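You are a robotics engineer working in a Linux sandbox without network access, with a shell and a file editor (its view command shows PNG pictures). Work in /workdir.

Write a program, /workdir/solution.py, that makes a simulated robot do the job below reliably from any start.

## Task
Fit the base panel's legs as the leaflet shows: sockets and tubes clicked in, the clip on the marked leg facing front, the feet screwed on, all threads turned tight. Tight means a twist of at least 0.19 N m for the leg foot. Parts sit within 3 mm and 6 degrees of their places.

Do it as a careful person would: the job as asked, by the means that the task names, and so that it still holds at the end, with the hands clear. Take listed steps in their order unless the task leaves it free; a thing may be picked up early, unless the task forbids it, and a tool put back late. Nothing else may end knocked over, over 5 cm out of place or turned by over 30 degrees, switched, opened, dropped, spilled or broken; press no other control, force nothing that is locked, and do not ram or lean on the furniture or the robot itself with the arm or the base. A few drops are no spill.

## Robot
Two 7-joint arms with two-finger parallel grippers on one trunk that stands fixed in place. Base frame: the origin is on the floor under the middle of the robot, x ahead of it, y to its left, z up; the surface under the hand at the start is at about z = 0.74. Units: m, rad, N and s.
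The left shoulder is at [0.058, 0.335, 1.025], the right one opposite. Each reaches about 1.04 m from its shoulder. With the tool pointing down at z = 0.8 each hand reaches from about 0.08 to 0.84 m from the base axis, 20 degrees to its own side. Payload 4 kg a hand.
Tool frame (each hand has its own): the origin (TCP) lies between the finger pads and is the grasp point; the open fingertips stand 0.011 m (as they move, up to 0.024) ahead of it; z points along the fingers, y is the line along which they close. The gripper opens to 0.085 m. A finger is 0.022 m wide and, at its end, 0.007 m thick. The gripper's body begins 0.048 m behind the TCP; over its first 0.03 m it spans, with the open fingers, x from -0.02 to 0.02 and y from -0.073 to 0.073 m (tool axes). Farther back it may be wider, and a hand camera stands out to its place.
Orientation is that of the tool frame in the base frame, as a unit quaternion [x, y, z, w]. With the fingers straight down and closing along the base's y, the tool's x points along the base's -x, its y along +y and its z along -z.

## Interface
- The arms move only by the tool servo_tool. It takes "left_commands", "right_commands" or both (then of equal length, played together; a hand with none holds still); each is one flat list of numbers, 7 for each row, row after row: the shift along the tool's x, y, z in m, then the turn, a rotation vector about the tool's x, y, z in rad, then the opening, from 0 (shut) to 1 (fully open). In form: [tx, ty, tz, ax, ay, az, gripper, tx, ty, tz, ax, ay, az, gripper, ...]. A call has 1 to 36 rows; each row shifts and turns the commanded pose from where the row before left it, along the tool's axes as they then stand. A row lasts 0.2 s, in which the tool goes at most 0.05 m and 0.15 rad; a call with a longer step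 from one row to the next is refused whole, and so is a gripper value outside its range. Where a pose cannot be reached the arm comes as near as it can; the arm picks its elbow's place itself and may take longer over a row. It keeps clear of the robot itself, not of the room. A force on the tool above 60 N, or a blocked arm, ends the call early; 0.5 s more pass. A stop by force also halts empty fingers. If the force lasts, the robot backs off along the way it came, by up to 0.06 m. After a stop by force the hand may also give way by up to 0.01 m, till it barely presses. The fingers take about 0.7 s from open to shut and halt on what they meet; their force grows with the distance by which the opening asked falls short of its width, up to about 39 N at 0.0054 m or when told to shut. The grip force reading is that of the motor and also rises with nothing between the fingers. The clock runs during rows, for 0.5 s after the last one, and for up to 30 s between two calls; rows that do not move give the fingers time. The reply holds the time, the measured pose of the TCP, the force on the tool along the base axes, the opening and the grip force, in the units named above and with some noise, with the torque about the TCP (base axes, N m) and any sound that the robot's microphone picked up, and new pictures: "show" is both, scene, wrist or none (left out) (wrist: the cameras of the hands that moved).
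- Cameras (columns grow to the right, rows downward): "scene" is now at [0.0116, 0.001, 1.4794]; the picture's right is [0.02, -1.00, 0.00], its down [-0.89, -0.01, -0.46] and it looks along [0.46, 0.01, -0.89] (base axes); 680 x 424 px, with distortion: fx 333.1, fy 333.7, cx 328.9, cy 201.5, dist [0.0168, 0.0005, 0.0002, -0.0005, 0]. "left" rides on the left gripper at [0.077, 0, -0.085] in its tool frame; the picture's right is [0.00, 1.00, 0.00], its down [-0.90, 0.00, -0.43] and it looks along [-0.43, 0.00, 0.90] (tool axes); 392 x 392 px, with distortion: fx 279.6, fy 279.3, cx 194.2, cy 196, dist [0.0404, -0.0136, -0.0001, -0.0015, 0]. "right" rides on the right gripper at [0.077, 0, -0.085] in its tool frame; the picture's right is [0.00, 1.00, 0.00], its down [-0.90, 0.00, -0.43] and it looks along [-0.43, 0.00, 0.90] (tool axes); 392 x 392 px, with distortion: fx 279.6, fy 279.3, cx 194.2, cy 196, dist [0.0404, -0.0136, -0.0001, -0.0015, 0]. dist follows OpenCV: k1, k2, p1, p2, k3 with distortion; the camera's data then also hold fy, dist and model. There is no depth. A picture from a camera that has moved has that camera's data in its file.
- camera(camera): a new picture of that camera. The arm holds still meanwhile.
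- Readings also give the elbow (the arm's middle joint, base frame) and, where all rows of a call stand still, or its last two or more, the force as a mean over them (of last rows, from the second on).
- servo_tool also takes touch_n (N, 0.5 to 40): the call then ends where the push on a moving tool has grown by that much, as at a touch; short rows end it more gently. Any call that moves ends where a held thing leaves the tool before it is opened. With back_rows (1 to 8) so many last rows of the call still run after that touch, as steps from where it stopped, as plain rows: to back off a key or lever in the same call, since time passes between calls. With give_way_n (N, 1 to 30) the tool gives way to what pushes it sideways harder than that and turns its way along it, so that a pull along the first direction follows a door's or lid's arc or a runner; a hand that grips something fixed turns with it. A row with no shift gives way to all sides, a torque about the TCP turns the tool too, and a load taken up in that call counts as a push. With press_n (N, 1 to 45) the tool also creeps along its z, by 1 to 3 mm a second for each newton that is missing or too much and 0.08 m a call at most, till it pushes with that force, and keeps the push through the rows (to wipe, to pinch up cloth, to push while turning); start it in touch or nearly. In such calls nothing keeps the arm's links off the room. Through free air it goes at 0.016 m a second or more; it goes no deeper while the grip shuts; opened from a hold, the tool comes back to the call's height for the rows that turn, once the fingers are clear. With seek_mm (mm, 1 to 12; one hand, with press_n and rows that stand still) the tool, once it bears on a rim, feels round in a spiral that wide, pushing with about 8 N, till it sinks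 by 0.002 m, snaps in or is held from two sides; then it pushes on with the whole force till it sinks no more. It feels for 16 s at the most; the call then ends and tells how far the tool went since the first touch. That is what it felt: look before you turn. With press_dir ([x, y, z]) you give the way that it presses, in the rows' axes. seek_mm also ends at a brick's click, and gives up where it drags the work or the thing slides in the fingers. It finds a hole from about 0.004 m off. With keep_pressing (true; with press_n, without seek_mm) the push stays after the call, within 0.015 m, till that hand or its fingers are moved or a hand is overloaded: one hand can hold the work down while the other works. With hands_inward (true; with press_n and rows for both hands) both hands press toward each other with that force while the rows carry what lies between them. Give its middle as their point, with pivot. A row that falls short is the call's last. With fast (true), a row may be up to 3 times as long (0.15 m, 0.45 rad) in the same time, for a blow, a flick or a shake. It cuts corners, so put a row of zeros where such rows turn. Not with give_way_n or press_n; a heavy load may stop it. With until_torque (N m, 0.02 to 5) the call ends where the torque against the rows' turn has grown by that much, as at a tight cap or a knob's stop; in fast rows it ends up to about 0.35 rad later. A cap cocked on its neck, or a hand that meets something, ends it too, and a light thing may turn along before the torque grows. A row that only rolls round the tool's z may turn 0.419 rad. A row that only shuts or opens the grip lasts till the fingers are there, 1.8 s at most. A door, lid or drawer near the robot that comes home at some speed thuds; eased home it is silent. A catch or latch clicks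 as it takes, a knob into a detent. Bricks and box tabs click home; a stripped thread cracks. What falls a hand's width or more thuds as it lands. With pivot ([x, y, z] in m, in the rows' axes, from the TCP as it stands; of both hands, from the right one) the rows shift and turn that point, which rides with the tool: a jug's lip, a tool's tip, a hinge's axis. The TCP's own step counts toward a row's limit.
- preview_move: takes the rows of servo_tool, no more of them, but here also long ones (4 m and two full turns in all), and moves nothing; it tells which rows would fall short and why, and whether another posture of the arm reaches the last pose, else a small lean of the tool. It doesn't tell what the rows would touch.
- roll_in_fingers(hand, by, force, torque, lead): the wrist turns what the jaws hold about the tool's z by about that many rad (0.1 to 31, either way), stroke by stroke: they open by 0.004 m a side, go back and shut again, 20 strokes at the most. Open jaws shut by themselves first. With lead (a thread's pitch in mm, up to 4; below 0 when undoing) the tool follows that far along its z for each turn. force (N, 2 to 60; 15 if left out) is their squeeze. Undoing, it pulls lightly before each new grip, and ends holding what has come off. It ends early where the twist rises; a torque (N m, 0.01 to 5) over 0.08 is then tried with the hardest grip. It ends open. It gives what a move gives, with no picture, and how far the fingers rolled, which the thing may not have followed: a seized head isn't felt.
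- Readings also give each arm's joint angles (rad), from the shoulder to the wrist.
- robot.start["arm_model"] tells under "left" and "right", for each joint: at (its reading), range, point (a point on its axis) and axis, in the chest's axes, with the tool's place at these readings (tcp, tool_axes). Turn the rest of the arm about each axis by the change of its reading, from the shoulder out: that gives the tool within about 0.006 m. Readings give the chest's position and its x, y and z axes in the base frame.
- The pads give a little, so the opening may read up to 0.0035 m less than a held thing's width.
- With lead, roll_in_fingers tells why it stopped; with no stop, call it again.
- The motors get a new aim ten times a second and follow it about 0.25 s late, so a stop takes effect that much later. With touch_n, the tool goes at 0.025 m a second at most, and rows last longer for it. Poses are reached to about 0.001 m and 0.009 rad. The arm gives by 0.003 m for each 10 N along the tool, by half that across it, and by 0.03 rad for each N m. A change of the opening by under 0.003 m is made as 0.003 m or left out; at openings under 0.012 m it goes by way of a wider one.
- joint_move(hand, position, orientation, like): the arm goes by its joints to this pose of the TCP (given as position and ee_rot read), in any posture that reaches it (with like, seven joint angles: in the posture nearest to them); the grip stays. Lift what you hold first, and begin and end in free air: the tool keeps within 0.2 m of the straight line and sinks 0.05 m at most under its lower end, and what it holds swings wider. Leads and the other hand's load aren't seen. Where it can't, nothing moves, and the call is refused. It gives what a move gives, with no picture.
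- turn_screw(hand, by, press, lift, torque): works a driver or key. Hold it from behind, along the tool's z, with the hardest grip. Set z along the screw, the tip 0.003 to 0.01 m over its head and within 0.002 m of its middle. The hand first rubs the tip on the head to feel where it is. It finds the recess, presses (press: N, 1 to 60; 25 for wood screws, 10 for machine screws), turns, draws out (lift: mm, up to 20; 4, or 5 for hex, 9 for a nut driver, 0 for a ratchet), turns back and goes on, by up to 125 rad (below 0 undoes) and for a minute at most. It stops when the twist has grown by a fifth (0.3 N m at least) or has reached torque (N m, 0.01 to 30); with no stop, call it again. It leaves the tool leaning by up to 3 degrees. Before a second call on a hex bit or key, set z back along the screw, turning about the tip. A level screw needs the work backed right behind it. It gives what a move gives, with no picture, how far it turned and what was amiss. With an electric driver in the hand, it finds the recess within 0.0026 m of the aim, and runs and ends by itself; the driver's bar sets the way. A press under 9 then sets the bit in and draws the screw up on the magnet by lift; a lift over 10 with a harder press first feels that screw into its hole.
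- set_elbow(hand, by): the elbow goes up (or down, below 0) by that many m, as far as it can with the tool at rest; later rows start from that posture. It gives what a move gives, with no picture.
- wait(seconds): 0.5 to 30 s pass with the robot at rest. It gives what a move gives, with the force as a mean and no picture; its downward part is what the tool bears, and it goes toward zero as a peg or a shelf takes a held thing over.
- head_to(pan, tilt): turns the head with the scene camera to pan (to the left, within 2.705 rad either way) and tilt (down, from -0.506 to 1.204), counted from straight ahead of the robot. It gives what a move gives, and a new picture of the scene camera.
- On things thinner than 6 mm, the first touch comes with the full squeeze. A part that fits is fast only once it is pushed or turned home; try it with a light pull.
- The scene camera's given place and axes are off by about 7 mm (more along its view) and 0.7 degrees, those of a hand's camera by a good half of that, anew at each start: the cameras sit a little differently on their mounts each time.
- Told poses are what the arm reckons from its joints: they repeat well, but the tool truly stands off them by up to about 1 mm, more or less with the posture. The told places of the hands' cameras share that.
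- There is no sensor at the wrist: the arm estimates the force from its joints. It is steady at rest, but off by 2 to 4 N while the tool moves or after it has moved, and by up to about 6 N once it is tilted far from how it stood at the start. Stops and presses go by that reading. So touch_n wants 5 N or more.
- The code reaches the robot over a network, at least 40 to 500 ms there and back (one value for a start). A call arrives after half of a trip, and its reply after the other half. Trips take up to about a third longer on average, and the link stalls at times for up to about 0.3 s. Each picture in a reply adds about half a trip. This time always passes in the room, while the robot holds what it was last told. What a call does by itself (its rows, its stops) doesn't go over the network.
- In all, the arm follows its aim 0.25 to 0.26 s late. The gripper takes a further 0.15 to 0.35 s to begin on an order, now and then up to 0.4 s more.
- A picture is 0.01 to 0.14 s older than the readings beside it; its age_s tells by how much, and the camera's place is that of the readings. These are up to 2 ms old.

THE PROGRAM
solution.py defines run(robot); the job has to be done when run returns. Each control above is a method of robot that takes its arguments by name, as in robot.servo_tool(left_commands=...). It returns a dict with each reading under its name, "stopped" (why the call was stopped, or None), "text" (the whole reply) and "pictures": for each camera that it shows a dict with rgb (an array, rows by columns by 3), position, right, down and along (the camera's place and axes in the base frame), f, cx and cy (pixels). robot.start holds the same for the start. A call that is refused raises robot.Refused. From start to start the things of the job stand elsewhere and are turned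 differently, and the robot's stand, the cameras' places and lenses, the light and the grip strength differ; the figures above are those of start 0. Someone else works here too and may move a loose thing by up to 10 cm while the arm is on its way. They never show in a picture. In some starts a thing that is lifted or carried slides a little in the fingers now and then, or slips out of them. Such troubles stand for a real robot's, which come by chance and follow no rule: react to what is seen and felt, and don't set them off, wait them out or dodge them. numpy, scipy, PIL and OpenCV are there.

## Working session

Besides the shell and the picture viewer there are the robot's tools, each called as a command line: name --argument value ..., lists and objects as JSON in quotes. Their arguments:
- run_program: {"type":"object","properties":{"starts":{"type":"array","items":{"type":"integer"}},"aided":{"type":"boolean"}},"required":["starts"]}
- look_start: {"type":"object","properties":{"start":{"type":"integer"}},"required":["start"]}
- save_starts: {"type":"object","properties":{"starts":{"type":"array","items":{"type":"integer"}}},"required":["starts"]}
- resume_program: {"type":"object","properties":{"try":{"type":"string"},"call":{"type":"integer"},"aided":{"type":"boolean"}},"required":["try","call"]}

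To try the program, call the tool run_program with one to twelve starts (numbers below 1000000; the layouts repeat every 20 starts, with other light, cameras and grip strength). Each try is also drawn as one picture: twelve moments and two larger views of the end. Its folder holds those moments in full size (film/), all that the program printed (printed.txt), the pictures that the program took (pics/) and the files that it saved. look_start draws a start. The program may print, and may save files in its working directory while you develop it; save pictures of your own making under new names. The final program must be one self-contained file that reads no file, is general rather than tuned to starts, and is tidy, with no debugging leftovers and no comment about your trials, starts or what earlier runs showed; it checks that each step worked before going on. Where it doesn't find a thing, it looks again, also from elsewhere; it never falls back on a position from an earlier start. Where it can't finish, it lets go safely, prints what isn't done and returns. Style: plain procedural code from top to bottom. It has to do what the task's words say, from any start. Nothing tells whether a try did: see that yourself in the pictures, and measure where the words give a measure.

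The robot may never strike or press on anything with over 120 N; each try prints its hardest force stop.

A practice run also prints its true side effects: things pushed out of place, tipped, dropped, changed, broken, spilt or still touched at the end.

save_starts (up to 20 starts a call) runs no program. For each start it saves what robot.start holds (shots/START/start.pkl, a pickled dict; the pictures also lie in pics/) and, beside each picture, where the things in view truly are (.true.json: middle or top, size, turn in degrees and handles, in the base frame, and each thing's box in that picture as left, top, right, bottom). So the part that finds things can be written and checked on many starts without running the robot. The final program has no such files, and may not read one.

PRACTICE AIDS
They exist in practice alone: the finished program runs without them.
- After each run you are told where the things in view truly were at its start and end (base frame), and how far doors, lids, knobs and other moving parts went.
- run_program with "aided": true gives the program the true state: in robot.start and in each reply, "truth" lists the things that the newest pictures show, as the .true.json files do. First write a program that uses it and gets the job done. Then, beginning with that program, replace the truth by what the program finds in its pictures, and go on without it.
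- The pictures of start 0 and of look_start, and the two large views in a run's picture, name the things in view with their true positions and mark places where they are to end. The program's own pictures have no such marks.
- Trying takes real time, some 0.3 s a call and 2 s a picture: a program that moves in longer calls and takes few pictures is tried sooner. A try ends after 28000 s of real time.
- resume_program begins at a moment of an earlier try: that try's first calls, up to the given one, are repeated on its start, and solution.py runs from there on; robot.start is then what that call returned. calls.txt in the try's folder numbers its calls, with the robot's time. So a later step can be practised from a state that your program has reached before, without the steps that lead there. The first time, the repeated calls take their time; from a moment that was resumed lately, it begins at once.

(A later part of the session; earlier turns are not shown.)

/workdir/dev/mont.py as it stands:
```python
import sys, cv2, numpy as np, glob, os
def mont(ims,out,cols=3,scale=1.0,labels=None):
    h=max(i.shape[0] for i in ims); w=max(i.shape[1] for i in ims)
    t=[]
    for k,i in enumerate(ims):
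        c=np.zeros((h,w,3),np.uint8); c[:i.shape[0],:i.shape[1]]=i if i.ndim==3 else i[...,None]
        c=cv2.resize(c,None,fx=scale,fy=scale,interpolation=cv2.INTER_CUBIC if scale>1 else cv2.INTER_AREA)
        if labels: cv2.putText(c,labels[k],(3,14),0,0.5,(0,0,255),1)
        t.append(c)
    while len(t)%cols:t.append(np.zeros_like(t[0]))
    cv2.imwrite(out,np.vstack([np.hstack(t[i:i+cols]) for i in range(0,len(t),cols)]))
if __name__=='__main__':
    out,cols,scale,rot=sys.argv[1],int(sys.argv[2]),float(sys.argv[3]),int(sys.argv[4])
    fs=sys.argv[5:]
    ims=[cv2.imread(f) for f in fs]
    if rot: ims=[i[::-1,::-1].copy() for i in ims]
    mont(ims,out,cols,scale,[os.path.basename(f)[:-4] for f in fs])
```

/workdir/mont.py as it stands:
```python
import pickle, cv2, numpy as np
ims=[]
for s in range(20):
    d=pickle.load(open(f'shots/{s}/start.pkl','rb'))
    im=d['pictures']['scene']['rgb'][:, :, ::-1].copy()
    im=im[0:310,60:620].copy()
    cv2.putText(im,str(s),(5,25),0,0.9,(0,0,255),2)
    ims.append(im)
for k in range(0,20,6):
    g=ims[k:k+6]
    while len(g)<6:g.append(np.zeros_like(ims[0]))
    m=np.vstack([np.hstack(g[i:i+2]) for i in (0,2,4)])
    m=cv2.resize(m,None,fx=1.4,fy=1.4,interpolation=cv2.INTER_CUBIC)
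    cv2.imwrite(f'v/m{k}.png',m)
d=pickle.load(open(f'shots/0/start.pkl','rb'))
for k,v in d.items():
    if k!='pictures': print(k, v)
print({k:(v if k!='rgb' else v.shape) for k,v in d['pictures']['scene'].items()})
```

```bash
cd /workdir; cat src/c_vision.py src/d_panel.py
```

```text
# ---------------------------------------------------------------- pictures

WOOD = np.array([1.0, 0.862, 0.658], np.float32)
WORK_AREA = np.array([[0.08, -0.76], [1.0, 0.76]])


def ramp(value, zero, one):
    return np.clip((value - zero) / (one - zero), 0, 1)


def make_view(name, picture, tool=None, width=None):
    """A picture made ready for measuring: undistorted, balanced in colour and with the fingers masked."""
    lens = np.array([[picture["f"], 0, picture["cx"]], [0, picture.get("fy", picture["f"]), picture["cy"]], [0, 0, 1]])
    height, columns = picture["rgb"].shape[:2]
    maps = cv2.initUndistortRectifyMap(lens, np.array(picture.get("dist", [0.0] * 5), float), None, lens,
                                       (columns, height), cv2.CV_32FC1)
    rgb = cv2.remap(picture["rgb"].astype(np.float32), *maps, cv2.INTER_CUBIC, borderMode=cv2.BORDER_REPLICATE)
    rgb = cv2.GaussianBlur(rgb, (0, 0), 0.6)
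    axes = Rotation.from_matrix(np.transpose([picture["right"], picture["down"], picture["along"]])).as_matrix()
    view = dict(name=name, lens=lens, told=frame(axes, picture["position"]), size=(height, columns),
                tool=tool, width=width)
    view["hidden"] = (maps[0] < 2) | (maps[0] > columns - 3) | (maps[1] < 2) | (maps[1] > height - 3)
    if tool is not None:
        view["hidden"] |= silhouette(view, finger_solids(width), tool, 3 if name in state["mounts"] else 12)

    pixels = rgb[~view["hidden"]][::7]
    if name not in state["casts"]:
        warmth = pixels @ (1, 1, -2)
        wood = np.median(pixels[warmth > 0.6 * np.percentile(warmth, 95)], axis=0)
        state["casts"][name] = wood / wood[0] / WOOD
    pixels = pixels / state["casts"][name]
    lit = pixels[pixels[:, 0] > 0.55 * np.percentile(pixels[:, 0], 90)]
    gain = np.median(np.where(lit[:, 2] > 0.85 * lit[:, 0], lit[:, 0] / 0.85, lit[:, 0]))
    red, green, blue = cv2.split(rgb / (state["casts"][name] * gain).astype(np.float32))
    dark = ramp(red + 1.5 * np.maximum(red - blue, 0), 0.72, 0.52)
    view.update({"red": red, "green": green, "blue": blue, "dark": dark,
                 "pale": ramp((blue + 0.03) / (red + 0.03), 0.74, 0.9) * (1 - dark),
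                 "black": -(red + green) / 2, "white": blue, "not white": -blue})
    return view


def camera_pose(view):
    return view["told"] @ state["mounts"].get(view["name"], np.eye(4))


def pinhole(view, points):
    return points[..., :2] / np.maximum(points[..., 2:], 0.01) * view["lens"].diagonal()[:2] + view["lens"][:2, 2]


def project(view, points):
    return pinhole(view, apply(inv(camera_pose(view)), points))


def unproject(view, pixels, height):
    """Where the rays through these pixels meet a level plane."""
    flat = (np.asarray(pixels, float) - view["lens"][:2, 2]) / view["lens"].diagonal()[:2]
    pose = camera_pose(view)
    rays = np.concatenate([flat, np.ones_like(flat[..., :1])], axis=-1) @ pose[:3, :3].T
    return pose[:3, 3] + rays * (height - pose[2, 3]) / np.minimum(rays[..., 2:], -1e-3)


def sample(layer, pixels, outside=0.0, order=1):
    layer = layer.view(np.uint8) if layer.dtype == bool else layer
    return map_coordinates(layer, [pixels[..., 1], pixels[..., 0]], order=order, cval=outside)


def is_hidden(view, pixels):
    return sample(view["hidden"], pixels, outside=1, order=0) > 0


def fill_hulls(size, clouds):
    mask = np.zeros(size, np.uint8)
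    for cloud in clouds:
        cv2.fillConvexPoly(mask, cv2.convexHull(np.round(np.clip(cloud, -5000, 5000) * 8).astype(np.int32)), 1, shift=3)
    return mask


def widen(mask, margin):
    kernel = cv2.getStructuringElement(cv2.MORPH_ELLIPSE, (2 * margin + 1, 2 * margin + 1))
    return cv2.dilate(mask.astype(np.uint8), kernel) > 0


def silhouette(view, solids, pose, margin=0):
    relative = inv(camera_pose(view)) @ pose
    clouds = [apply(relative, solid) for solid in solids]
    return widen(fill_hulls(view["size"], [pinhole(view, c) for c in clouds if c[:, 2].max() > 0.03]), margin)


def masked(view, mask):
    return dict(view, hidden=view["hidden"] | mask)


def top_view(view, height, cell, layers):
    """The view as its camera would see it if it looked straight down, with cells of this size at that height."""
    eye = camera_pose(view)[:3, 3]
    focal = (eye[2] - height) / cell
    lens = np.array([[focal, 0, (eye[0] - WORK_AREA[0, 0]) / cell], [0, focal, (WORK_AREA[1, 1] - eye[1]) / cell], [0, 0, 1]])
    size = tuple(((WORK_AREA[1] - WORK_AREA[0]) / cell).astype(int)[::-1])
    top = dict(name=None, lens=lens, told=frame(np.diag([1.0, -1.0, -1.0]), eye), size=size)
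    pixels = project(view, unproject(top, np.dstack(np.indices(size)[::-1]), height))
    top.update({layer: sample(view[layer], pixels) for layer in layers}, hidden=is_hidden(view, pixels))
    return top


def blobs(mask):
    """Middle and pixel count of each patch of a mask."""
    _, _, stats, middles = cv2.connectedComponentsWithStats(mask.astype(np.uint8))
    return list(zip(middles[1:], stats[1:, cv2.CC_STAT_AREA]))


# ---------------------------------------------------------------- fitting outlines to edges

def outline(view, solids, relative):
    """Points on the visible outline of the solids (their own frame), with outward normals in the picture."""
    points, normals, clouds = [], [], []
    for solid in solids:
        solid = solid[apply(relative, solid)[:, 2] > 0.03]
        if len(solid) < 3:
            continue
        cloud = pinhole(view, apply(relative, solid))
        clouds.append(cloud)
        hull = cv2.convexHull(cloud.astype(np.float32), returnPoints=False).ravel()
        after = np.roll(hull, -1)
        sides = cloud[after] - cloud[hull]
        lengths = norm(sides, axis=1)
        ends = np.cumsum(lengths)
        spacing = min(max(2.5, ends[-1] / 250), ends[-1] / 12)
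        marks = np.arange(spacing / 2, ends[-1], spacing)
        side = np.searchsorted(ends, marks)
        share = 1 - (ends[side] - marks) / lengths[side]
        points.append(solid[hull[side]] + share[:, None] * (solid[after[side]] - solid[hull[side]]))
        normals.append(unit(sides[side]) @ ((0, -1), (1, 0)))
    if not points:
        return np.zeros((0, 3)), np.zeros((0, 2))
    points, normals = np.vstack(points), np.vstack(normals)
    pixels = pinhole(view, apply(relative, points))
    keep = ~(is_hidden(view, pixels + 2 * normals) | is_hidden(view, pixels - normals))
    if len(solids) > 1:
        keep &= sample(fill_hulls(view["size"], clouds), pixels + 2 * normals, order=0) == 0
    return points[keep], normals[keep]


def find_edges(view, layer, pixels, normals, reach):
    """For each outline point, how far along its normal the layer falls off, and how clear that edge is."""
    offsets = np.arange(-reach - 2, reach + 2.01, 0.5)
    probes = pixels[:, None] + offsets[:, None] * normals[:, None]
    image = view["dark"] * 0.5 + view["black"] * 0.3 if layer == "black" and reach > 3 else view[layer]
    slope = -2 * gaussian_filter1d(sample(image, probes), 1.2, axis=1, order=1, mode="nearest")
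    peaks = (slope[:, 1:-1] >= slope[:, :-2]) & (slope[:, 1:-1] >= slope[:, 2:]) & ~is_hidden(view, probes[:, 1:-1])
    merit = peaks * np.minimum(slope[:, 1:-1], 0.2) * np.exp(-(offsets[1:-1] / (reach + 0.5)) ** 2)
    best, rows = merit.argmax(axis=1) + 1, np.arange(len(pixels))
    before, at, after = slope[rows, best - 1], slope[rows, best], slope[rows, best + 1]
    fine = np.clip(0.5 * (after - before) / np.maximum(2 * at - before - after, 1e-6), -1, 1)
    return offsets[best] + 0.5 * fine, ramp(at, 0.015, 0.06) * (np.abs(offsets[best]) <= reach)


def fit_outlines(sightings, spread, reaches):
    """Finds the steps that lay outlines on the edges in pictures.

    A sighting is a view, faces and a function that gives their pose in that camera from the steps. spread
    tells how far each step is expected to go, reaches how many pixels from the outline edges are sought
    in each round. Returns the steps, the share of the visible outline that lies on edges, and how many
    of its points do.
    """
    spread = np.asarray(spread, float)
    steps, share, count = np.zeros(len(spread)), 0.0, 0
    for reach in reaches:
        slopes, gaps, weights = [], [], []
        for view, faces, place in sightings:
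            relative = place(steps)
            varied = np.array([place(steps + 1e-3 * spread * axis) for axis in np.eye(len(spread))])
            for layer, solids in faces:
                points, normals = outline(view, solids, relative)
                if len(points):
                    pixels = pinhole(view, apply(relative, points))
                    gap, clear = find_edges(view, layer, pixels, normals, reach)
                    slopes.append(((pinhole(view, apply(varied, points)) - pixels) * normals).sum(axis=-1).T * 1e3)
                    gaps.append(gap)
                    weights.append(clear)
        if not gaps:
            return steps, 0.0, 0
        slope, gap, clear = np.vstack(slopes), np.concatenate(gaps), np.concatenate(weights)
        change = np.zeros(len(spread))
        for tolerance in np.array([1.0, 0.5, 0.35, 0.35]) * reach:
            weight = clear / (1 + ((gap - slope @ change) / tolerance) ** 2) ** 2 / (0.4 * reach) ** 2
            change = np.linalg.solve((slope.T * weight) @ slope + np.eye(len(spread)),
                                     (slope.T * weight) @ gap - steps / np.maximum(spread, 1e-12))
        steps = steps + change * spread
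        close = (clear > 0.3) * np.exp(-((gap - slope @ change) / 1.3) ** 2)
        share, count = close.mean(), close.sum()
    return steps, share, count


def fit_pose(views, faces, pose, spread, reaches=(10, 6, 3, 2, 1.5), axes=np.eye(3), centre=(0, 0, 0)):
    """Fits a pose by shifts along and turns about the given axes, which pass through a point of the thing.

    Where there are several views, each may stand off its told place a little.
    """
    pivot = apply(pose, [centre])[0]
    slack = [0.003 if view["tool"] is None else 0.0004 for view in views for _ in range(3)] if len(views) > 1 else []

    def moved(steps):
        return nudge(pose, np.r_[axes @ steps[:3], axes @ steps[3:6]], pivot)

    def seen(steps, camera, number):
        return shift(*steps[6 + 3 * number:][:3]) @ camera @ moved(steps)

    sightings = [(view, faces, partial(seen, camera=inv(camera_pose(view)), number=n)) for n, view in enumerate(views)]
    steps, share, count = fit_outlines(sightings, list(spread) + slack, reaches)
    return moved(steps), share, count


# ---------------------------------------------------------------- the panel

def guess_panel(view):
    """A rough pose of the panel's top: the orange arrow with grey board behind it and wood round that."""
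    height = state["table"] + PANEL_THICKNESS
    orange = (view["red"] > 1.55 * view["green"]) & (view["red"] > 2.2 * view["blue"]) & (view["red"] > 0.7)
    inner, outer = (PANEL_RIM * np.r_[PANEL_HALF + margin, 0] for margin in (-0.012, 0.02))
    best = (0.5, None)
    for middle, area in blobs(orange & ~view["hidden"]):
        if area > 10:
            poses = shift(*unproject(view, middle, height)) @ spin(np.radians(np.arange(360))) @ shift(*-ARROW.mean(0))
            score = (sample(view["pale"], project(view, apply(poses, inner))).mean(axis=1)
                     - 0.5 * sample(view["pale"], project(view, apply(poses, outer))).mean(axis=1))
            if score.max() > best[0]:
                best = (score.max(), poses[score.argmax()])
    return best[1]


def calibrate(views):
    """Fits the cameras' mounts and the panel together, to the panel's marks and the open finger pads.

    Each view may also stand off its told place a little. Returns the share of the outlines that fit.
    """
    names = sorted({view["name"] for view in views})
    panel, mounts = state["panel"], {name: state["mounts"].get(name, np.eye(4)) for name in names}

    def mount(steps, name):
        return mounts[name] @ nudge(np.eye(4), steps[6 + 6 * names.index(name):][:6], np.zeros(3))

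    def panel_seen(steps, view, number):
        slack = shift(*steps[6 + 6 * len(names) + 3 * number:][:3])
        return inv(slack @ view["told"] @ mount(steps, view["name"])) @ nudge(panel, steps[:6], panel[:3, 3])

    def tool_seen(steps, view):
        return inv(view["told"] @ mount(steps, view["name"])) @ view["tool"]

    sightings = [(view, panel_faces(), partial(panel_seen, view=view, number=n)) for n, view in enumerate(views)]
    for view in views:
        if view["tool"] is not None:
            pad = block((-0.0095, 0.0095), view["width"] / 2 + np.array([-0.0005, 0.0077]), (-0.028, 0.0092))
            bare = dict(view, hidden=np.zeros(view["size"], bool))
            sightings.append((bare, [("black", [pad, pad * (1, -1, 1)])], partial(tool_seen, view=view)))
    spread = [0.02, 0.02, 0.01, 0, 0, 0.05] + ([0.005] * 3 + [0.008] * 3) * len(names) + [0.0004] * 3 * len(views)
    steps, _, _ = fit_outlines(sightings[:len(views)], spread, (24, 16, 10, 6, 3))
    panel, mounts = nudge(panel, steps[:6], panel[:3, 3]), {name: mount(steps, name) for name in names}
    steps, share, _ = fit_outlines(sightings, spread, (6, 4, 3, 2, 1.5))
    state["mounts"].update({name: mount(steps, name) for name in names})
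    state["panel"] = nudge(panel, steps[:6], panel[:3, 3])
    state["table"] = state["panel"][2, 3] - PANEL_THICKNESS
    return share


def marked_leg(views):
    """The leg beside the green dot, or None."""
    for view in views:
        green = (view["green"] > 1.3 * view["red"]) & (view["green"] > 1.2 * view["blue"]) & (view["green"] > 0.4)
        for middle, area in sorted(blobs(green & ~view["hidden"]), key=lambda blob: -blob[1]):
            dot = apply(inv(state["panel"]), [unproject(view, middle, state["panel"][2, 3])])[0]
            if area > 8 and (np.abs(dot[:2]) < PANEL_HALF).all():
                return int(np.argmin(norm(np.array(LEGS) - dot, axis=1)))
    return None
```

```bash
cd /workdir; cat src/e_find.py; cat dev/debug.py dev/r_screw.py dev/tv.sh
```

```text
# ---------------------------------------------------------------- boards, leaflet and carton

def box_solid(box):
    return block(*np.outer(box["half"], (-1, 1)))


def panel_box():
    return dict(pose=state["panel"] @ shift(z=-PANEL_THICKNESS / 2), half=np.r_[PANEL_HALF, PANEL_THICKNESS / 2])


def find_leaflet(view):
    """The leaflet's front face as a thick slab, or None."""
    def rim(margin):
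        side = [[0, y * (0.21 + margin), z] for y in (-1, 1) for z in np.linspace(0.02, 0.2, 7)]
        return np.array(side + [[0, y, -margin] for y in np.linspace(-0.19, 0.19, 13)])

    lean = shift(x=LEAFLET_FACE[0, 0]) @ pitch(np.arctan2(-LEAFLET_FACE[0, 0], LEAFLET_FACE[2, 2]))
    pale = view["pale"] * ~silhouette(view, [box_solid(panel_box())], panel_box()["pose"], 2)
    places = block(np.arange(0.5, 1.0, 0.012), np.arange(-0.45, 0.45, 0.012), (state["table"],))
    best = (0.35, None)
    for angle in np.radians(np.arange(-40, 41, 4)):
        inner, outer = (sample(pale, project(view, places[:, None] + apply(spin(angle) @ lean, rim(margin))))
                        for margin in (-0.01, 0.015))
        score = (inner - outer).mean(axis=1)
        if score.max() > best[0]:
            best = (score.max(), shift(*places[score.argmax()]) @ spin(angle))
    if best[1] is None:
        return None
    pose = fit_pose([view], [("white", [LEAFLET_FACE])], best[1], [0.01, 0.01, 0, 0, 0, 0.05], (6, 4, 2))[0]
    return dict(pose=pose @ lean @ shift(0.06, 0, 0.141), half=np.array([0.06, 0.21, 0.141]))


def find_table(view):
    """The wooden top that the panel lies on, as a box, and the cartons that stand on it."""
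    cell = 0.005
    top = top_view(clear_of_furniture(view), state["table"], cell, ("red", "green", "blue"))
    places = unproject(top, np.dstack(np.indices(top["size"])[::-1]), state["table"])
    warm = (top["blue"] < 0.78 * top["red"]) & (top["red"] > 0.35) & ~top["hidden"]

    def patches(mask, size):
        count, labels = cv2.connectedComponents(cv2.morphologyEx(mask.astype(np.uint8), cv2.MORPH_OPEN, np.ones((size, size))))
        return [places[labels == label] for label in range(1, count)]

    def bounds(low, high):
        return dict(pose=shift(*(low + high) / 2), half=(high - low) / 2)

    wood = np.vstack([patch for patch in patches(warm & (top["green"] > 0.81 * top["red"]) & (top["red"] > 0.6), 4)
                      if norm(patch - state["panel"][:3, 3], axis=1).min() < 0.25])
    table = bounds(wood.min(axis=0) - 0.1 * UP, wood.max(axis=0))
    behind = (np.abs(places - table["pose"][:3, 3]) < table["half"] - 0.02)[..., :2].all(axis=-1) & (places[..., 0] > 0.65)
    cartons = [bounds(patch.min(axis=0) - (0.005, 0.03, 0), patch.max(axis=0) + (0.1, 0.03, 0.2))
               for patch in patches(warm & (top["green"] < 0.79 * top["red"]) & behind, 6) if len(patch) * cell ** 2 > 0.003]
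    return table, cartons


def find_boards(view):
    """The square boards that the sockets and feet come on, each known by its four holes or the parts in them."""
    cell, height = 0.002, state["table"] + 0.025
    top = top_view(masked(clear_of_furniture(view), parts_mask(view, known_parts(), 2)), height, cell, ("red",))
    hollow = (top["red"] < 0.68 * cv2.medianBlur(np.uint8(np.clip(top["red"], 0, 2) * 100), 25) / 100) & ~top["hidden"]
    holes = [unproject(top, middle, height) for middle, area in blobs(hollow) if 1.2e-4 < area * cell ** 2 < 7e-4]
    small = [unproject(top, middle, height - 0.013) for middle, area in blobs(hollow) if 2e-5 < area * cell ** 2 <= 1.2e-4]
    upright = {kind: [middle_of(part) for part in state["loose"] if part["kind"] == kind and tilt(part["pose"]) < 0.1]
               for kind in ("socket", "foot")}
    sockets = upright["socket"] + [(a + b) / 2 for a, b in itertools.combinations(small, 2) if abs(norm(b - a) - 2 * PEG_X) < 0.005]
    spots = np.array(sockets + upright["foot"] + holes).reshape(-1, 3) * (1, 1, 0)
    options, boards = [], []
    for a, b in itertools.permutations(spots, 2):
        if abs(norm(b - a) - BOARD_PITCH) < 0.007 and covers(state["top"], a) and not covers(panel_box(), a):
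            pose = shift(*(a + b) / 2) @ spin(np.arctan2(b[1] - a[1], b[0] - a[0])) @ shift(y=BOARD_PITCH / 2)
            gaps = norm(apply(pose, BOARD_HOLES)[:, None] - spots, axis=-1).min(axis=1)
            options.append((ramp(gaps, 0.015, 0).sum(), pose))
    for score, pose in sorted(options, key=lambda option: -option[0]):
        if score > 2.2 and all(norm((pose - board["pose"])[:2, 3]) > 2 * BOARD_HALF - 0.01 for board in boards):
            board = dict(pose=pose, half=np.array([BOARD_HALF, BOARD_HALF, 0.0125]))
            if sum(covers(board, spot) for spot in sockets) > 1:
                board["half"][2] = 0.006
            boards.append(dict(board, pose=shift(z=state["table"] + board["half"][2]) @ pose))
    return boards


def covers(box, point):
    return (np.abs(apply(inv(box["pose"]), [point])[0, :2]) < box["half"][:2]).all()


# ---------------------------------------------------------------- loose parts

CELL = 0.003
RESTING = (0.005, 0.005, 0.001, 0.005, 0.005, 0.15)  # how far a resting part may shift and turn in a fit


def middle_of(part):
    return apply(part["pose"], [MIDDLE[part["kind"]]])[0]


def seat(kind, leg):
    """Where this kind of part sits on this leg when it is home."""
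    return state["panel"] @ shift(*LEGS[leg] + SEAT_HEIGHT[kind] * UP)


def fitted_parts():
    return [dict(kind=kind, leg=leg, pose=seat(kind, leg) @ offset) for (kind, leg), offset in state["fitted"].items()]


def known_parts():
    return state["loose"] + fitted_parts()


def parts_mask(view, parts, margin):
    mask = np.zeros(view["size"], bool)
    for part in parts:
        mask |= silhouette(view, SOLIDS[part["kind"]], part["pose"])
    return widen(mask, margin)


def supports(point):
    """The heights on which a part at this place may rest; a board's holes go nearly down to the table."""
    if covers(panel_box(), point):
        return [state["panel"][2, 3]]
    tops = [state["table"] + 2 * board["half"][2] for board in state["boards"] if covers(board, point)]
    return [state["table"] + 0.0025 * bool(tops)] + tops


def settle(kind, rot, point, support):
    """A part turned like this, with its middle over the point and its lowest corner on the support."""
    pose = frame(rot, point - rot @ MIDDLE[kind])
    return shift(z=support - apply(pose, np.vstack(SOLIDS[kind]))[:, 2].min()) @ pose


def clear_of_furniture(view):
    for box in state["furniture"]:
        view = masked(view, silhouette(view, [box_solid(box)], box["pose"]))
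    return view


def dark_patches(top):
    """The pixels in the middles of the dark patches of a top view that are thick enough to be a part."""
    depth = cv2.distanceTransform(((top["dark"] > 0.5) & ~top["hidden"]).astype(np.uint8), cv2.DIST_L2, 5) * CELL
    depth[widen(depth > 0.045, round(0.045 / CELL))] = 0
    patches = []
    while depth.max() > 0.011:
        patches.append(cv2.minMaxLoc(depth)[3])
        cv2.circle(depth, patches[-1], round(0.03 / CELL), 0, -1)
    return patches


def black_guesses(top, pixel, kinds):
    """The resting parts whose silhouettes best match the dark patch at this pixel of a top view."""
    half, slack = 28, 12
    patch = dict(top, size=(2 * half + 1,) * 2, lens=top["lens"].copy())
    patch["lens"][:2, 2] -= np.array(pixel) - half
    seed = unproject(top, pixel, state["table"] + 0.025)
    rests, masks = [], []
    for kind, (level, support) in itertools.product(kinds, enumerate(supports(seed))):
        for roll, lean, headings, odds in RESTS[kind]:
            for rot in Rotation.from_euler("xyz", [(roll, lean, h) for h in headings], degrees=True).as_matrix():
                height = middle_of(dict(kind=kind, pose=settle(kind, rot, seed, support)))[2]
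                pose = settle(kind, rot, unproject(top, pixel, height), support)
                inside = silhouette(patch, SOLIDS[kind], pose)
                rests.append((kind, (roll, lean, level), pose, height, odds - 0.1 * level))
                masks.append([inside / inside.sum(), (widen(inside, 2) & ~inside) / (widen(inside, 2) & ~inside).sum()])
    masks = np.array(masks, np.float32).reshape(2 * len(rests), -1)
    total, seen = (sliding_window_view(np.pad(image, half + slack)[pixel[1]:, pixel[0]:], patch["size"])
                   [:2 * slack + 1, :2 * slack + 1].reshape(-1, masks.shape[1]).astype(np.float32) @ masks.T
                   for image in (top["dark"] * ~top["hidden"], ~top["hidden"]))
    means = (total + 0.4 * (1 - seen) ** 2) / (seen + (1 - seen) ** 2)
    scores = (means[:, 0::2] - means[:, 1::2]) * [rest[-1] for rest in rests]
    guesses = {}
    for number in np.argsort(-scores.max(axis=0)):
        kind, rest, pose, height, odds = rests[number]
        if scores[:, number].max() > max(0.4, scores.max() - 0.25) and len(guesses) < 5:
            offset = np.array(np.unravel_index(scores[:, number].argmax(), (2 * slack + 1,) * 2))[::-1] - slack
            moved = shift(*unproject(top, pixel + offset, height) - unproject(top, pixel, height)) @ pose
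            guesses.setdefault((kind, rest), dict(kind=kind, pose=moved, odds=odds))
    return list(guesses.values())


def clip_guesses(view):
    """Places where a bright ring with a neck and a plate shows."""
    cell, guesses = 0.0015, []
    for support in (state["table"], state["panel"][2, 3]):
        top = top_view(masked(view, parts_mask(view, known_parts(), 0)), support + 0.019, cell, ("white",))
        image = np.where(top["hidden"], 0.6, np.maximum(top["white"], 0.5)).astype(np.float32)
        on_panel = silhouette(top, [box_solid(panel_box())], panel_box()["pose"])
        where = (~top["hidden"] & (on_panel == (support > state["table"]))).astype(np.uint8)
        patch = dict(name=None, size=(65, 65), told=frame(np.diag([1.0, -1.0, -1.0]), (0, 0, 10)),
                     lens=np.array([[10 / cell, 0, 32], [0, 10 / cell, 32], [0, 0, 1]]))
        options = []
        for turned in spin(np.radians(np.arange(0, 360, 15))):
            whole, bore = (silhouette(patch, solids, turned) for _, solids in faces_of("clip"))
            bright, near = whole & ~bore, widen(whole, 4)
            kernel = bright / bright.sum() - (near & ~bright) / (near & ~bright).sum()
            _, score, _, best = cv2.minMaxLoc(cv2.filter2D(image, -1, kernel.astype(np.float32)), where)
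            options.append((score, shift(*unproject(top, np.array(best), support + 0.019) - 0.019 * UP) @ turned))
        options.sort(key=lambda option: -option[0])
        guesses += [dict(kind="clip", pose=pose, odds=1) for score, pose in options[:3] if score > 0.06]
    return guesses


def sees(view, part):
    points = apply(part["pose"], np.vstack(SOLIDS[part["kind"]]))
    return is_hidden(view, project(view, points)).mean() < 0.4 and apply(inv(camera_pose(view)), points)[:, 2].min() > 0.05


def refit(part, views, others, spread=RESTING):
    """The part with its pose fitted to those views that see it, and how well it fits there; None if none does."""
    kind = part["kind"]
    views = [masked(view, parts_mask(view, others, 1)) for view in views if sees(view, part)]
    views = [view for view in views if sees(view, part)] or views
    if not views:
        return None
    pose, share, count = fit_pose(views, faces_of(kind, part["pose"]), part["pose"], spread, (8, 5, 3, 2, 1.5),
                                  centre=MIDDLE[kind])
    if kind != "clip":
        inside = np.concatenate([view["dark"][~widen(~silhouette(view, SOLIDS[kind], pose), 2) & ~view["hidden"]]
                                 for view in views])
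        share *= ramp(inside.sum() / max(len(inside), 1), 0.45, 0.85)
    return dict(part, pose=pose, merit=share * ramp(count, 5, 25), views=len(views), known=part.get("views", 0) > 1 or part.get("known", False))


def unfitted(kind):
    return COUNT[kind] - sum(part["kind"] == kind for part in fitted_parts())


def adopt(guesses, views):
    """Adds the guess that fits the views best to the loose parts, if it fits well and its place is free."""
    guesses = [guess for guess in (refit(guess, views, known_parts()) for guess in guesses)
               if guess is not None and guess["merit"] > 0.5
               and covers(state["top"], middle_of(guess)) and all(norm((middle_of(guess) - middle_of(part))[:2]) > 0.028 for part in known_parts())]
    if guesses:
        state["loose"].append(max(guesses, key=lambda guess: guess["merit"] * guess["odds"] + 0.15 * guess["known"]))


def update_parts(views):
    """Brings the list of loose parts up to date: parts that these views contradict leave it, new ones join it."""
    views = [clear_of_furniture(view) for view in views]
    for part in state["loose"]:
        part.update(refit(part, views, [other for other in known_parts() if other is not part]) or {"views": 0})
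    doubtful = [part for part in state["loose"] if part["views"] and part["merit"] < 0.8]
    state["loose"] = [part for part in state["loose"] if not (part["views"] and part["merit"] < 0.8)]
    kinds = [kind for kind in COUNT if kind != "clip" and unfitted(kind)]
    for view in views:
        top = top_view(view, state["table"] + 0.025, CELL, ("dark",))
        for pixel in dark_patches(masked(top, parts_mask(top, known_parts(), 1))):
            taken = parts_mask(top, known_parts(), 1)
            if kinds and not taken[pixel[::-1]] and covers(state["top"], unproject(top, pixel, state["table"] + 0.025)):
                near = [part for part in doubtful if parts_mask(top, [part], 0)[pixel[::-1]]]
                adopt(near + black_guesses(masked(top, taken), pixel, kinds), views)
        if unfitted("clip") and not any(part["kind"] == "clip" and part["merit"] > 0.7 for part in state["loose"]):
            adopt([part for part in doubtful if part["kind"] == "clip"] + clip_guesses(view), views)
    for part in doubtful:
        adopt([part], views)
    ranked = sorted(state["loose"], key=lambda part: -part["merit"] * part["odds"] - 0.1 * min(part["views"], 2))
    state["loose"] = [part for kind in COUNT for part in [p for p in ranked if p["kind"] == kind][:unfitted(kind)]]




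# ================================================================ development logging (not part of the final program)
import pickle as _pk, copy as _cp, time as _tm, base64 as _b64, zlib as _zl, traceback as _tb, sys as _sys
np.set_printoptions(precision=4, suppress=True, linewidth=170)
_D = dict(n=0, log=[], snaps={}, truth=None, out=[])
def _p(*a):
    _D['out'].append(f"{_D['n']:4d} {state['reading'].get('time',0):6.1f} " + ' '.join(str(x) for x in a))
def _snap(): return _cp.deepcopy({k: v for k, v in state.items() if k not in ('robot', 'reading')})
def _stack():
    return [f.name for f in _tb.extract_stack() if not f.name.startswith(('_', '<')) and f.name in globals() and f.name not in ('call', 'run')]
_call = call
def call(control, **a):
    _D['n'] += 1
    r = _call(control, **a)
    st = _stack()
    if r.get('truth') is not None and control == 'camera': _D['truth'] = r['truth']
    if control == 'camera':
        c = a['camera']
        _D['log'].append(dict(n=_D['n'], stack=st, cam=c, pic={k: v for k, v in r['pictures'][c].items() if k != 'rgb'}, truth=r.get('truth'), state=_snap(),
                              reading={k: v for k, v in state['reading'].items() if k.startswith(('left_', 'right_', 'time'))}))
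    elif state['hand']:
        extra = [l for l in r['text'].split('\n') if not l.startswith(('left_', 'right_', 'chest', 'head', 'time', 'left joints', 'right joints'))]
        opt = {k: v for k, v in a.items() if k in ('touch_n', 'press_n', 'seek_mm', 'until_torque')}
        if extra or opt or 'screw_home' in st or 'press' in st:
            _p('  ', '/'.join(st[-3:-1]), opt, 'p', reading('position'), 'F', reading('ft_force'), 'M', reading('moment'), 'w', reading('grip_width'), 'j7', reading('joint angles')[6], [e[:400] for e in extra])
    return r
def _near(kind, pos):
    c = [t for t in (_D['truth'] or []) if t['name'].endswith(kind)]
    return min(c, key=lambda t: norm(t['centre'] - pos)) if c else None
_REF = {'socket': (0, 0, 0.009), 'tube': (0, 0, 0.05), 'clip': (0, -0.0098, 0.011), 'foot': (0, 0, 0.024)}
def _err(kind, pose, axes=np.eye(3)):
    c = apply(pose, [_REF[kind]])[0]; t = _near(kind, c)
    if t is None: return ''
    return f"err {(axes.T @ (c - t['centre']) * 1e3).round(1)} tilt {np.degrees(tilt(pose)):.1f}/{t['tilt']}" + (f" yaw {np.degrees(wrap(heading(pose) - np.radians(t['yaw']), np.pi * (1 + (kind == 'clip')))):.1f}" if kind in ('socket', 'clip') else '')
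def _wrap(name, before=None, after=None):
    f = globals()[name]
    def _w(*a, **k):
        x = before(*a, **k) if before else None
        try: r = f(*a, **k)
        except Setback as e:
            _p('!!', name, e); raise
        if after: after(x, r, *a, **k)
        return r
    globals()[name] = _w
def _fn(kind):
    _D['snaps'][_D['n']] = _snap(); _p('=====', kind, 'loose', ''.join(p['kind'][0] for p in state['loose']), f'cpu {_tm.process_time():.0f}'); _save()
_wrap('fit_next', _fn)
_wrap('take', lambda part, legs, g: _p('take', g['hand'], middle_of(part), f"tilt {np.degrees(tilt(part['pose'])):.0f} leg {g['leg']} cost {g['total']:.1f}"))
_wrap('locate', None, lambda x, r, part, views: _p('locate', len(views), f"merit {r['merit']:.2f}", _err(r['kind'], r['pose']), 'n', len(state['loose'])))
_wrap('close_on', None, lambda x, r, kind, g: _p('grip', f"slant {np.degrees(slant(g['tool'])):.0f} lean {np.degrees(slant(g['grip'])):.0f} w {reading('grip_width')} f {reading('grip_force')}", (tool_pose() - g['tool'])[:3, 3] * 1e3))
def _sg(x, r, view):
    h = state['held']; d = (h['grip'] @ inv(x))
    _p('see_grip d', ((h['grip'] - x)[:3, 3] * 1e3).round(1), np.degrees(rotvec(d[:3, :3])).round(1), _err(h['kind'], view['tool'] @ h['grip'], view['tool'][:3, :3]))
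_wrap('see_grip', lambda view: state['held']['grip'].copy(), _sg)
def _tp(x, r, view):
    t = _near('panel', x[:3, 3]); P = state['panel']
    _p('panel d', ((P - x)[:2, 3] * 1e3).round(1), f'{np.degrees(wrap(heading(P) - heading(x))):.1f}', *(('err', ((P[:2, 3] - t['centre'][:2]) * 1e3).round(1), f"{np.degrees(wrap(heading(P) - np.radians(t['yaw']))):.1f}") if t else ()))
_wrap('track_panel', lambda view: state['panel'].copy(), _tp)
_wrap('see_seat', None, lambda x, r, view, kind, leg: _p('seat', leg, ((r - seat(kind, leg))[:2, 3] * 1e3).round(1), r[:3, 3]))
def _si(leg, twist): _D['snaps'][_D['n']] = _snap(); _p('set_in', leg, f'{np.degrees(twist):.0f}')
_wrap('set_in', _si, lambda x, r, leg, twist: _p('set_in ->', r, f"h {height_over(seat(state['held']['kind'], leg)) * 1e3:.1f}"))
def _go(x, r, goal):
    q = reading('joint angles'); m = posture(state['hand'], goal); s = SIDE[state['hand']]
    if _D['n'] - x > 2 or abs(wrap(q[6] - m[3])) > 0.5: _p('go calls', _D['n'] - x, 'q', q, 'model', np.round(m, 2))
def _pl(x, r, poses, **o):
    e = inv(poses[-1]) @ tool_pose(); st = _stack()
    if not o and (norm(e[:3, 3]) > 0.0025 or norm(rotvec(e[:3, :3])) > 0.02) and 'press' not in st:
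        _p('  off', '/'.join(st[-2:]), len(poses), (e[:3, 3] * 1e3).round(1), rotvec(e[:3, :3]).round(3), 'q0', x, 'q', reading('joint angles'), 'model', np.round(posture(state['hand'], poses[-1]), 2), poses[-1][:3, 3].round(3), poses[-1][:3, 2].round(2))
_wrap('play', lambda poses, **o: reading('joint angles'), _pl)
_wrap('go', lambda goal: _D['n'], _go)
_wrap('calibrate', None, lambda x, r, views: _p('calibrate', len(views), f'{r:.2f}', state['panel'][:3, 3]))
for _n in ('put_down', 'survey', 'grip_upright', 'click_home', 'screw_home', 'look_at', 'back_off'):
    if _n in globals():
        _wrap(_n, None if _n == 'look_at' else (lambda *a, _n=_n, **k: (_D['snaps'].__setitem__(_D['n'], _snap()), _p(_n))))
def _save():
    open('trace.txt', 'w').write('\n'.join(_D['out']) + '\n')
    _pk.dump(dict(log=_D['log'], snaps=_D['snaps']), open('log.pkl', 'wb'))
_run = run
def run(robot):
    try:
        if 'RESUME' in globals():
            state.update(_pk.loads(_zl.decompress(_b64.b64decode(RESUME))), robot=robot, reading=dict(robot.start)); _D['n'] = RESUME_N
            if 'left_position' not in robot.start: call('wait', seconds=0.5)
            resumed()
        else: _run(robot)
    except Exception:
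        _p(_tb.format_exc()); print(_tb.format_exc()[-900:])
    finally:
        _p('end', sorted(state['fitted']), f'cpu {_tm.process_time():.0f}'); _save()
        print('fitted', len(state['fitted']), 't', state['reading']['time'], 'calls', _D['n'])
def _tr(tag):
    T = state['robot'].camera(camera=state['hand'])['truth']; p = reading('position')
    f = min([t for t in T if t['name'] == 'leg foot'], key=lambda t: norm(t['centre'] - p)); o = [t for t in T if t['name'] in ('leg tube',) and norm((t['centre'] - p)[:2]) < 0.02]
    print(tag, 'foot', f['centre'], f['yaw'], 'tube', [t['yaw'] for t in o], 'z', p[2], 'F', reading('ft_force'), 'Mz', reading('moment')[2], 'j7', reading('joint angles')[6], 'roll', round(np.degrees(lean_and_twist(tool_pose())[1]), 1))
def _roll(angle, step, **o):
    a = np.linspace(0, angle, int(np.ceil(angle / step)) + 1)[1:]
    return play(state['aim'] @ spin(a) @ frame(pos=np.outer(a * 0.004 / 2 / np.pi, UP)), **o)
def _back(to=-2.3):
    held = state['held']; let_go(); b = (SIDE[state['hand']] * reading('joint angles')[6] - to) * 1.1
    play(state['aim'] @ spin(-np.linspace(0, b, int(b / 0.4) + 2)[1:])); set_grip(0); state['held'] = held
def resumed():
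    _tr('start')
    for i in range(5):
        _back(); _roll(4.6, 0.14); _tr('stroke')
    _back(-1.6); _tr('back')
    for i in range(14):
        s = _roll(0.3, 0.04, until_torque=0.5); _tr('slow ' + (s or '')[:18])
        if s:
            for k in range(3):
                play([state['aim'] @ spin(0.015)]); _tr('  step')
            if reading('moment')[2] > 0.2: break
    for k in range(5):
        play([state['aim'] @ spin(0.02)]); _tr('  more')
    let_go(); _tr('open')
#!/bin/bash
# tv.sh run from to : compact trace
awk -v a=$2 -v b=$3 '$1+0>=a && $1+0<=b && $2 ~ /^[0-9.]+$/' /workdir/runs/$1/trace.txt | sed -E "s/\[\"?'?stopped in row ([0-9]+) \((left|right) hand\): the force on the tool changed.*/TOUCH \1/; s/\[?'?stopped in row ([0-9]+) \((left|right) hand\): the torque grew.*/TORQUE \1/; s/ +/ /g; s/\[ /[/g; s/ \]/]/g; s/'//g; s/ \[\]$//; s/\{\} //" | cut -c1-${4:-230}
```

View /workdir/start0/pics/000_scene.png

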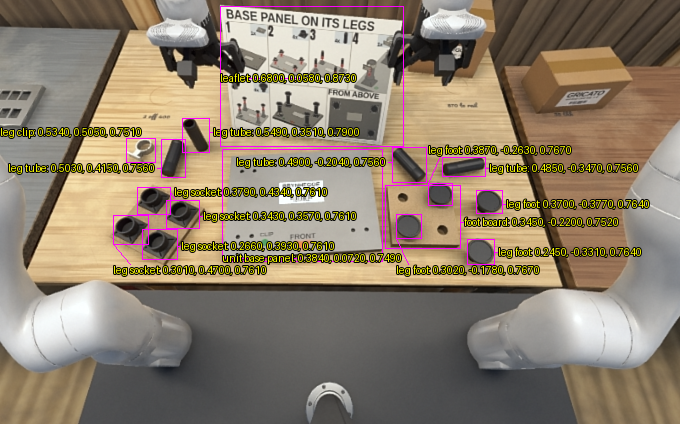

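```bash
cd /workdir; ls runs; cat runs/014*/printed.txt | cut -c1-200 | head -50; cat dev/env.py
```

```text
002_start0
003_start0
004_start0
005_start0
006_start0
007_start0
008_start0
009_start1
009_start3
009_start7
009_start8
010_start0
010_start1
010_start2
010_start3
010_start4
010_start5
010_start6
010_start7
010_start8
010_start9
011_start0
011_start3
012_start3
013_start0
013_start3
014_start3
start foot [0.45, 0.052, 0.881] 32.0 tube [-63.0] z 0.9061 F [0.  0.2 2.2] Mz 0.08 j7 -0.808 roll -133.0
stroke foot [0.451, 0.051, 0.878] 132.0 tube [-63.0] z 0.9025 F [ 0.4  2.5 -0.6] Mz -0.06 j7 1.887 roll 57.5
stroke foot [0.451, 0.052, 0.876] -130.0 tube [-63.0] z 0.8999 F [ 0.5 -0.6  1.4] Mz -0.11 j7 1.913 roll 57.6
stroke foot [0.451, 0.052, 0.873] -31.0 tube [-63.0] z 0.8969 F [-0.7 -2.3  2.3] Mz -0.1 j7 1.932 roll 58.9
stroke foot [0.452, 0.052, 0.87] 71.0 tube [-63.0] z 0.8932 F [-2.7  0.1  1.6] Mz -0.12 j7 1.93 roll 61.6
stroke foot [0.453, 0.053, 0.867] 167.0 tube [-63.0] z 0.8907 F [-0.6 -1.8  0.4] Mz -0.11 j7 1.925 roll 64.2
back foot [0.452, 0.053, 0.867] 167.0 tube [-63.0] z 0.8903 F [-0.3 -0.8  0.1] Mz -0.01 j7 -1.555 roll -73.9
slow  foot [0.453, 0.053, 0.867] 150.0 tube [-63.0] z 0.8901 F [2.4 0.5 0.1] Mz 0.01 j7 -1.264 roll -91.0
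slow  foot [0.453, 0.053, 0.866] 133.0 tube [-63.0] z 0.8903 F [0.8 2.2 0.4] Mz -0.16 j7 -0.977 roll -108.0
slow  foot [0.453, 0.053, 0.866] 117.0 tube [-63.0] z 0.8898 F [1.3 2.7 0.1] Mz -0.09 j7 -0.696 roll -125.1
slow  foot [0.453, 0.053, 0.866] 100.0 tube [-63.0] z 0.8907 F [ 2.9 -0.3  2.9] Mz -0.08 j7 -0.4 roll -142.6
slow  foot [0.452, 0.053, 0.866] 83.0 tube [-63.0] z 0.8904 F [ 1.7 -0.6  2.1] Mz -0.11 j7 -0.119 roll -159.5
slow  foot [0.452, 0.053, 0.866] 66.0 tube [-63.0] z 0.8901 F [ 1.4 -0.7  0.5] Mz -0.08 j7 0.154 roll -177.0
slow  foot [0.451, 0.053, 0.865] 49.0 tube [-63.0] z 0.8897 F [-2.4 -0.6  0.7] Mz 0.05 j7 0.429 roll 165.8
slow  foot [0.451, 0.053, 0.865] 33.0 tube [-63.0] z 0.8896 F [ 0.8 -1.2  1. ] Mz 0.19 j7 0.682 roll 149.2
slow stopped in row 3 ( foot [0.452, 0.054, 0.865] 32.0 tube [-63.0] z 0.8895 F [ 0.3 -0.1  1.6] Mz -0.1 j7 0.709 roll 146.8
  step foot [0.452, 0.054, 0.865] 31.0 tube [-63.0] z 0.8895 F [0.  0.3 1.4] Mz 0.05 j7 0.71 roll 146.6
  step foot [0.452, 0.054, 0.865] 31.0 tube [-63.0] z 0.8895 F [-0.2 -0.5  1.4] Mz 0.41 j7 0.716 roll 146.4
  step foot [0.452, 0.054, 0.865] 31.0 tube [-63.0] z 0.8895 F [-0.5 -0.7  1.2] Mz 0.71 j7 0.716 roll 146.4
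  more foot [0.452, 0.054, 0.865] 31.0 tube [-64.0] z 0.8895 F [ 0.1 -1.3  0.8] Mz 1.24 j7 0.728 roll 145.6
  more foot [0.452, 0.054, 0.865] 31.0 tube [-64.0] z 0.8894 F [2.2 1.  0.8] Mz 1.32 j7 0.735 roll 145.1
  more foot [0.452, 0.054, 0.865] 30.0 tube [-64.0] z 0.8894 F [ 0.9 -0.5  0.3] Mz 1.39 j7 0.757 roll 143.6
  more foot [0.453, 0.053, 0.865] 30.0 tube [-65.0] z 0.8894 F [1.3 0.2 0.7] Mz 1.36 j7 0.771 roll 142.6
  more foot [0.453, 0.053, 0.865] 30.0 tube [-65.0] z 0.8894 F [-0.1  0.4  1.4] Mz 1.35 j7 0.791 roll 141.4
open foot [0.453, 0.053, 0.865] 30.0 tube [-64.0] z 0.8894 F [-0.7  1.1  1.6] Mz -0.18 j7 0.833 roll 138.8
fitted 10 t 649.0 calls 303
import sys,glob,pickle,time,os
sys.path.insert(0,'/workdir/dev')
from mont import mont
exec(''.join(open(f).read() for f in sorted(glob.glob('/workdir/src/[a-y]_*.py'))),globals())
np.set_printoptions(precision=4, suppress=True, linewidth=170)
def tool_of(r,h): return frame(Rotation.from_quat(r[h+'_ee_rot']).as_matrix(), r[h+'_position'])
def reset(): state.clear(); state.update(mounts={},casts={},table=0.74,fitted={},held=None)
def load010(s):
    L=pickle.load(open(f'/workdir/runs/010_start{s}/log.pkl','rb')); reset(); V=[]
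    for e in L:
        c=e['cam']; v=make_view(c,e['pic'],*(() if c=='scene' else (tool_of(e['reading'],c),e['reading'][c+'_grip_width'])))
        v['tag']=e['tag']; v['truth']=e['truth']; V.append(v)
    return V
def show(view,items=(),scale=2,crop=None,hidden=True):
    im=np.clip(np.dstack([view['blue'],view['green'],view['red']])*190,0,255).astype(np.uint8)
    if hidden: im[view['hidden']&~(cv2.erode(view['hidden'].astype(np.uint8),np.ones((3,3)))>0)]=(255,0,0)
    im=cv2.resize(im,None,fx=scale,fy=scale,interpolation=cv2.INTER_CUBIC)
    for faces,pose in items:
        rel=inv(camera_pose(view))@pose
        for layer,solids in faces:
            p,n=outline(view,solids,rel)
            if not len(p): continue
            uv=pinhole(view,apply(rel,p)); g,c=find_edges(view,layer,uv,n,2)
            for q,gg,cc in zip(uv,g,c): cv2.circle(im,tuple(int(k) for k in np.round(((q+.5)*scale-.5)*8)),6,(0,255,0) if cc>.3 and abs(gg)<0.6 else (0,0,255),-1,cv2.LINE_AA,3)
    if crop is not None:
        c,h=crop; im=cv2.getRectSubPix(im,(int(2*h*scale),)*2,tuple(float(k) for k in np.clip(c,0,np.array(view['size'][::-1])-1)*scale))
    return im
def calib(V):
    g=guess_panel(V[0]); state['panel']=fit_pose(V[:1],panel_faces(),g,[.02,.02,0,0,0,.1])[0]
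    return calibrate([v for v in V if v['tag'] in('scene','cal')])
def true_parts(T):
    out=[]
    for t in T:
        k=t['name'].split()[-1]; c=np.array(t['centre']); y=np.radians(t['yaw']); ti=np.radians(t['tilt'])
        if k not in SOLIDS: continue
        if k=='tube': p=shift(*c)@spin(y)@pitch(-ti)@shift(z=-0.05)
        elif k=='foot': p=shift(*c)@spin(y)@pitch(-ti)@shift(z=-0.024)
        elif k=='socket': p=shift(*c)@spin(y)@shift(z=-0.009)
        else: p=shift(*c)@spin(y)@shift(0,0.0102,-0.011)
        out.append(dict(kind=k,pose=p,tilt=t['tilt']))
    return out
def visible(v,pose,m=30):
    uv=project(v,pose[None,:3,3])[0]; return (uv>m).all() and (uv<np.array(v['size'][::-1])-m).all() and not is_hidden(v,uv[None])[0] and (inv(camera_pose(v))@pose)[2,3]>0.05
import json
def world_from_truth(s):
    th={}
    for c in ('scene','left','right'):
        for t in json.load(open(f'/workdir/shots/{s}/pics/000_{c}.true.json'))['things']: th[(t['name'],tuple(t['centre']))]=t
    T=list(th.values()); reset(); P=[t for t in T if 'panel' in t['name']][0]
    state.update(chest=np.array([0,0,1.025]),fitted={},panel=shift(*P['centre'])@shift(z=.009)@spin(np.radians(P['yaw'])),loose=true_parts(T),top=dict(pose=shift(.6,0,.7),half=np.array([.42,.62,.04])))
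    state['boards']=[dict(pose=shift(*t['centre'])@spin(np.radians(t['yaw'])),half=np.array(t['size'])/2) for t in T if 'board' in t['name']]
    lf=[t for t in T if t['name']=='leaflet']; c,y=(lf[0]['centre'],lf[0]['yaw']) if lf else ([P['centre'][0]+(0.33 if abs(abs(P['yaw'])-90)>30 else 0.29),P['centre'][1]],-90)
    lean = shift(x=LEAFLET_FACE[0, 0]) @ pitch(np.arctan2(-LEAFLET_FACE[0, 0], LEAFLET_FACE[2, 2]))
    state['furniture']=[dict(pose=shift(c[0],c[1],.74)@spin(np.radians(y+90))@lean@shift(0.06,0,0.141),half=np.array([0.06, 0.21, 0.141]))]
    for p in state['loose']: p.update(merit=1,odds=1,views=2)

def load(run):
    """log entries of a run, each with a function view() that rebuilds its view in the logged state"""
    D=pickle.load(open(f'/workdir/runs/{run}/log.pkl','rb'))
    fs=sorted(f for f in glob.glob(f'/workdir/runs/{run}/pics/*.png') if not os.path.basename(f).startswith('000'))
    J=[json.load(open(f[:-4]+'.json')) for f in fs]; k=0
    for e in D['log']:
        while not (fs[k].endswith(e['cam']+'.png') and norm(np.array(J[k]['position'])-e['pic']['position'])<2e-4): k+=1
        e['file']=fs[k]; k+=1
    return D['log']
import copy
def view_of(e,restore=True):
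    if restore: state.clear(); state.update(copy.deepcopy(e['state']))
    c=e['cam']; pic=dict(e['pic'],rgb=cv2.imread(e['file'])[...,::-1])
    return make_view(c,pic,*(() if c=='scene' else (tool_of(e['reading'],c),e['reading'][c+'_grip_width'])))
```

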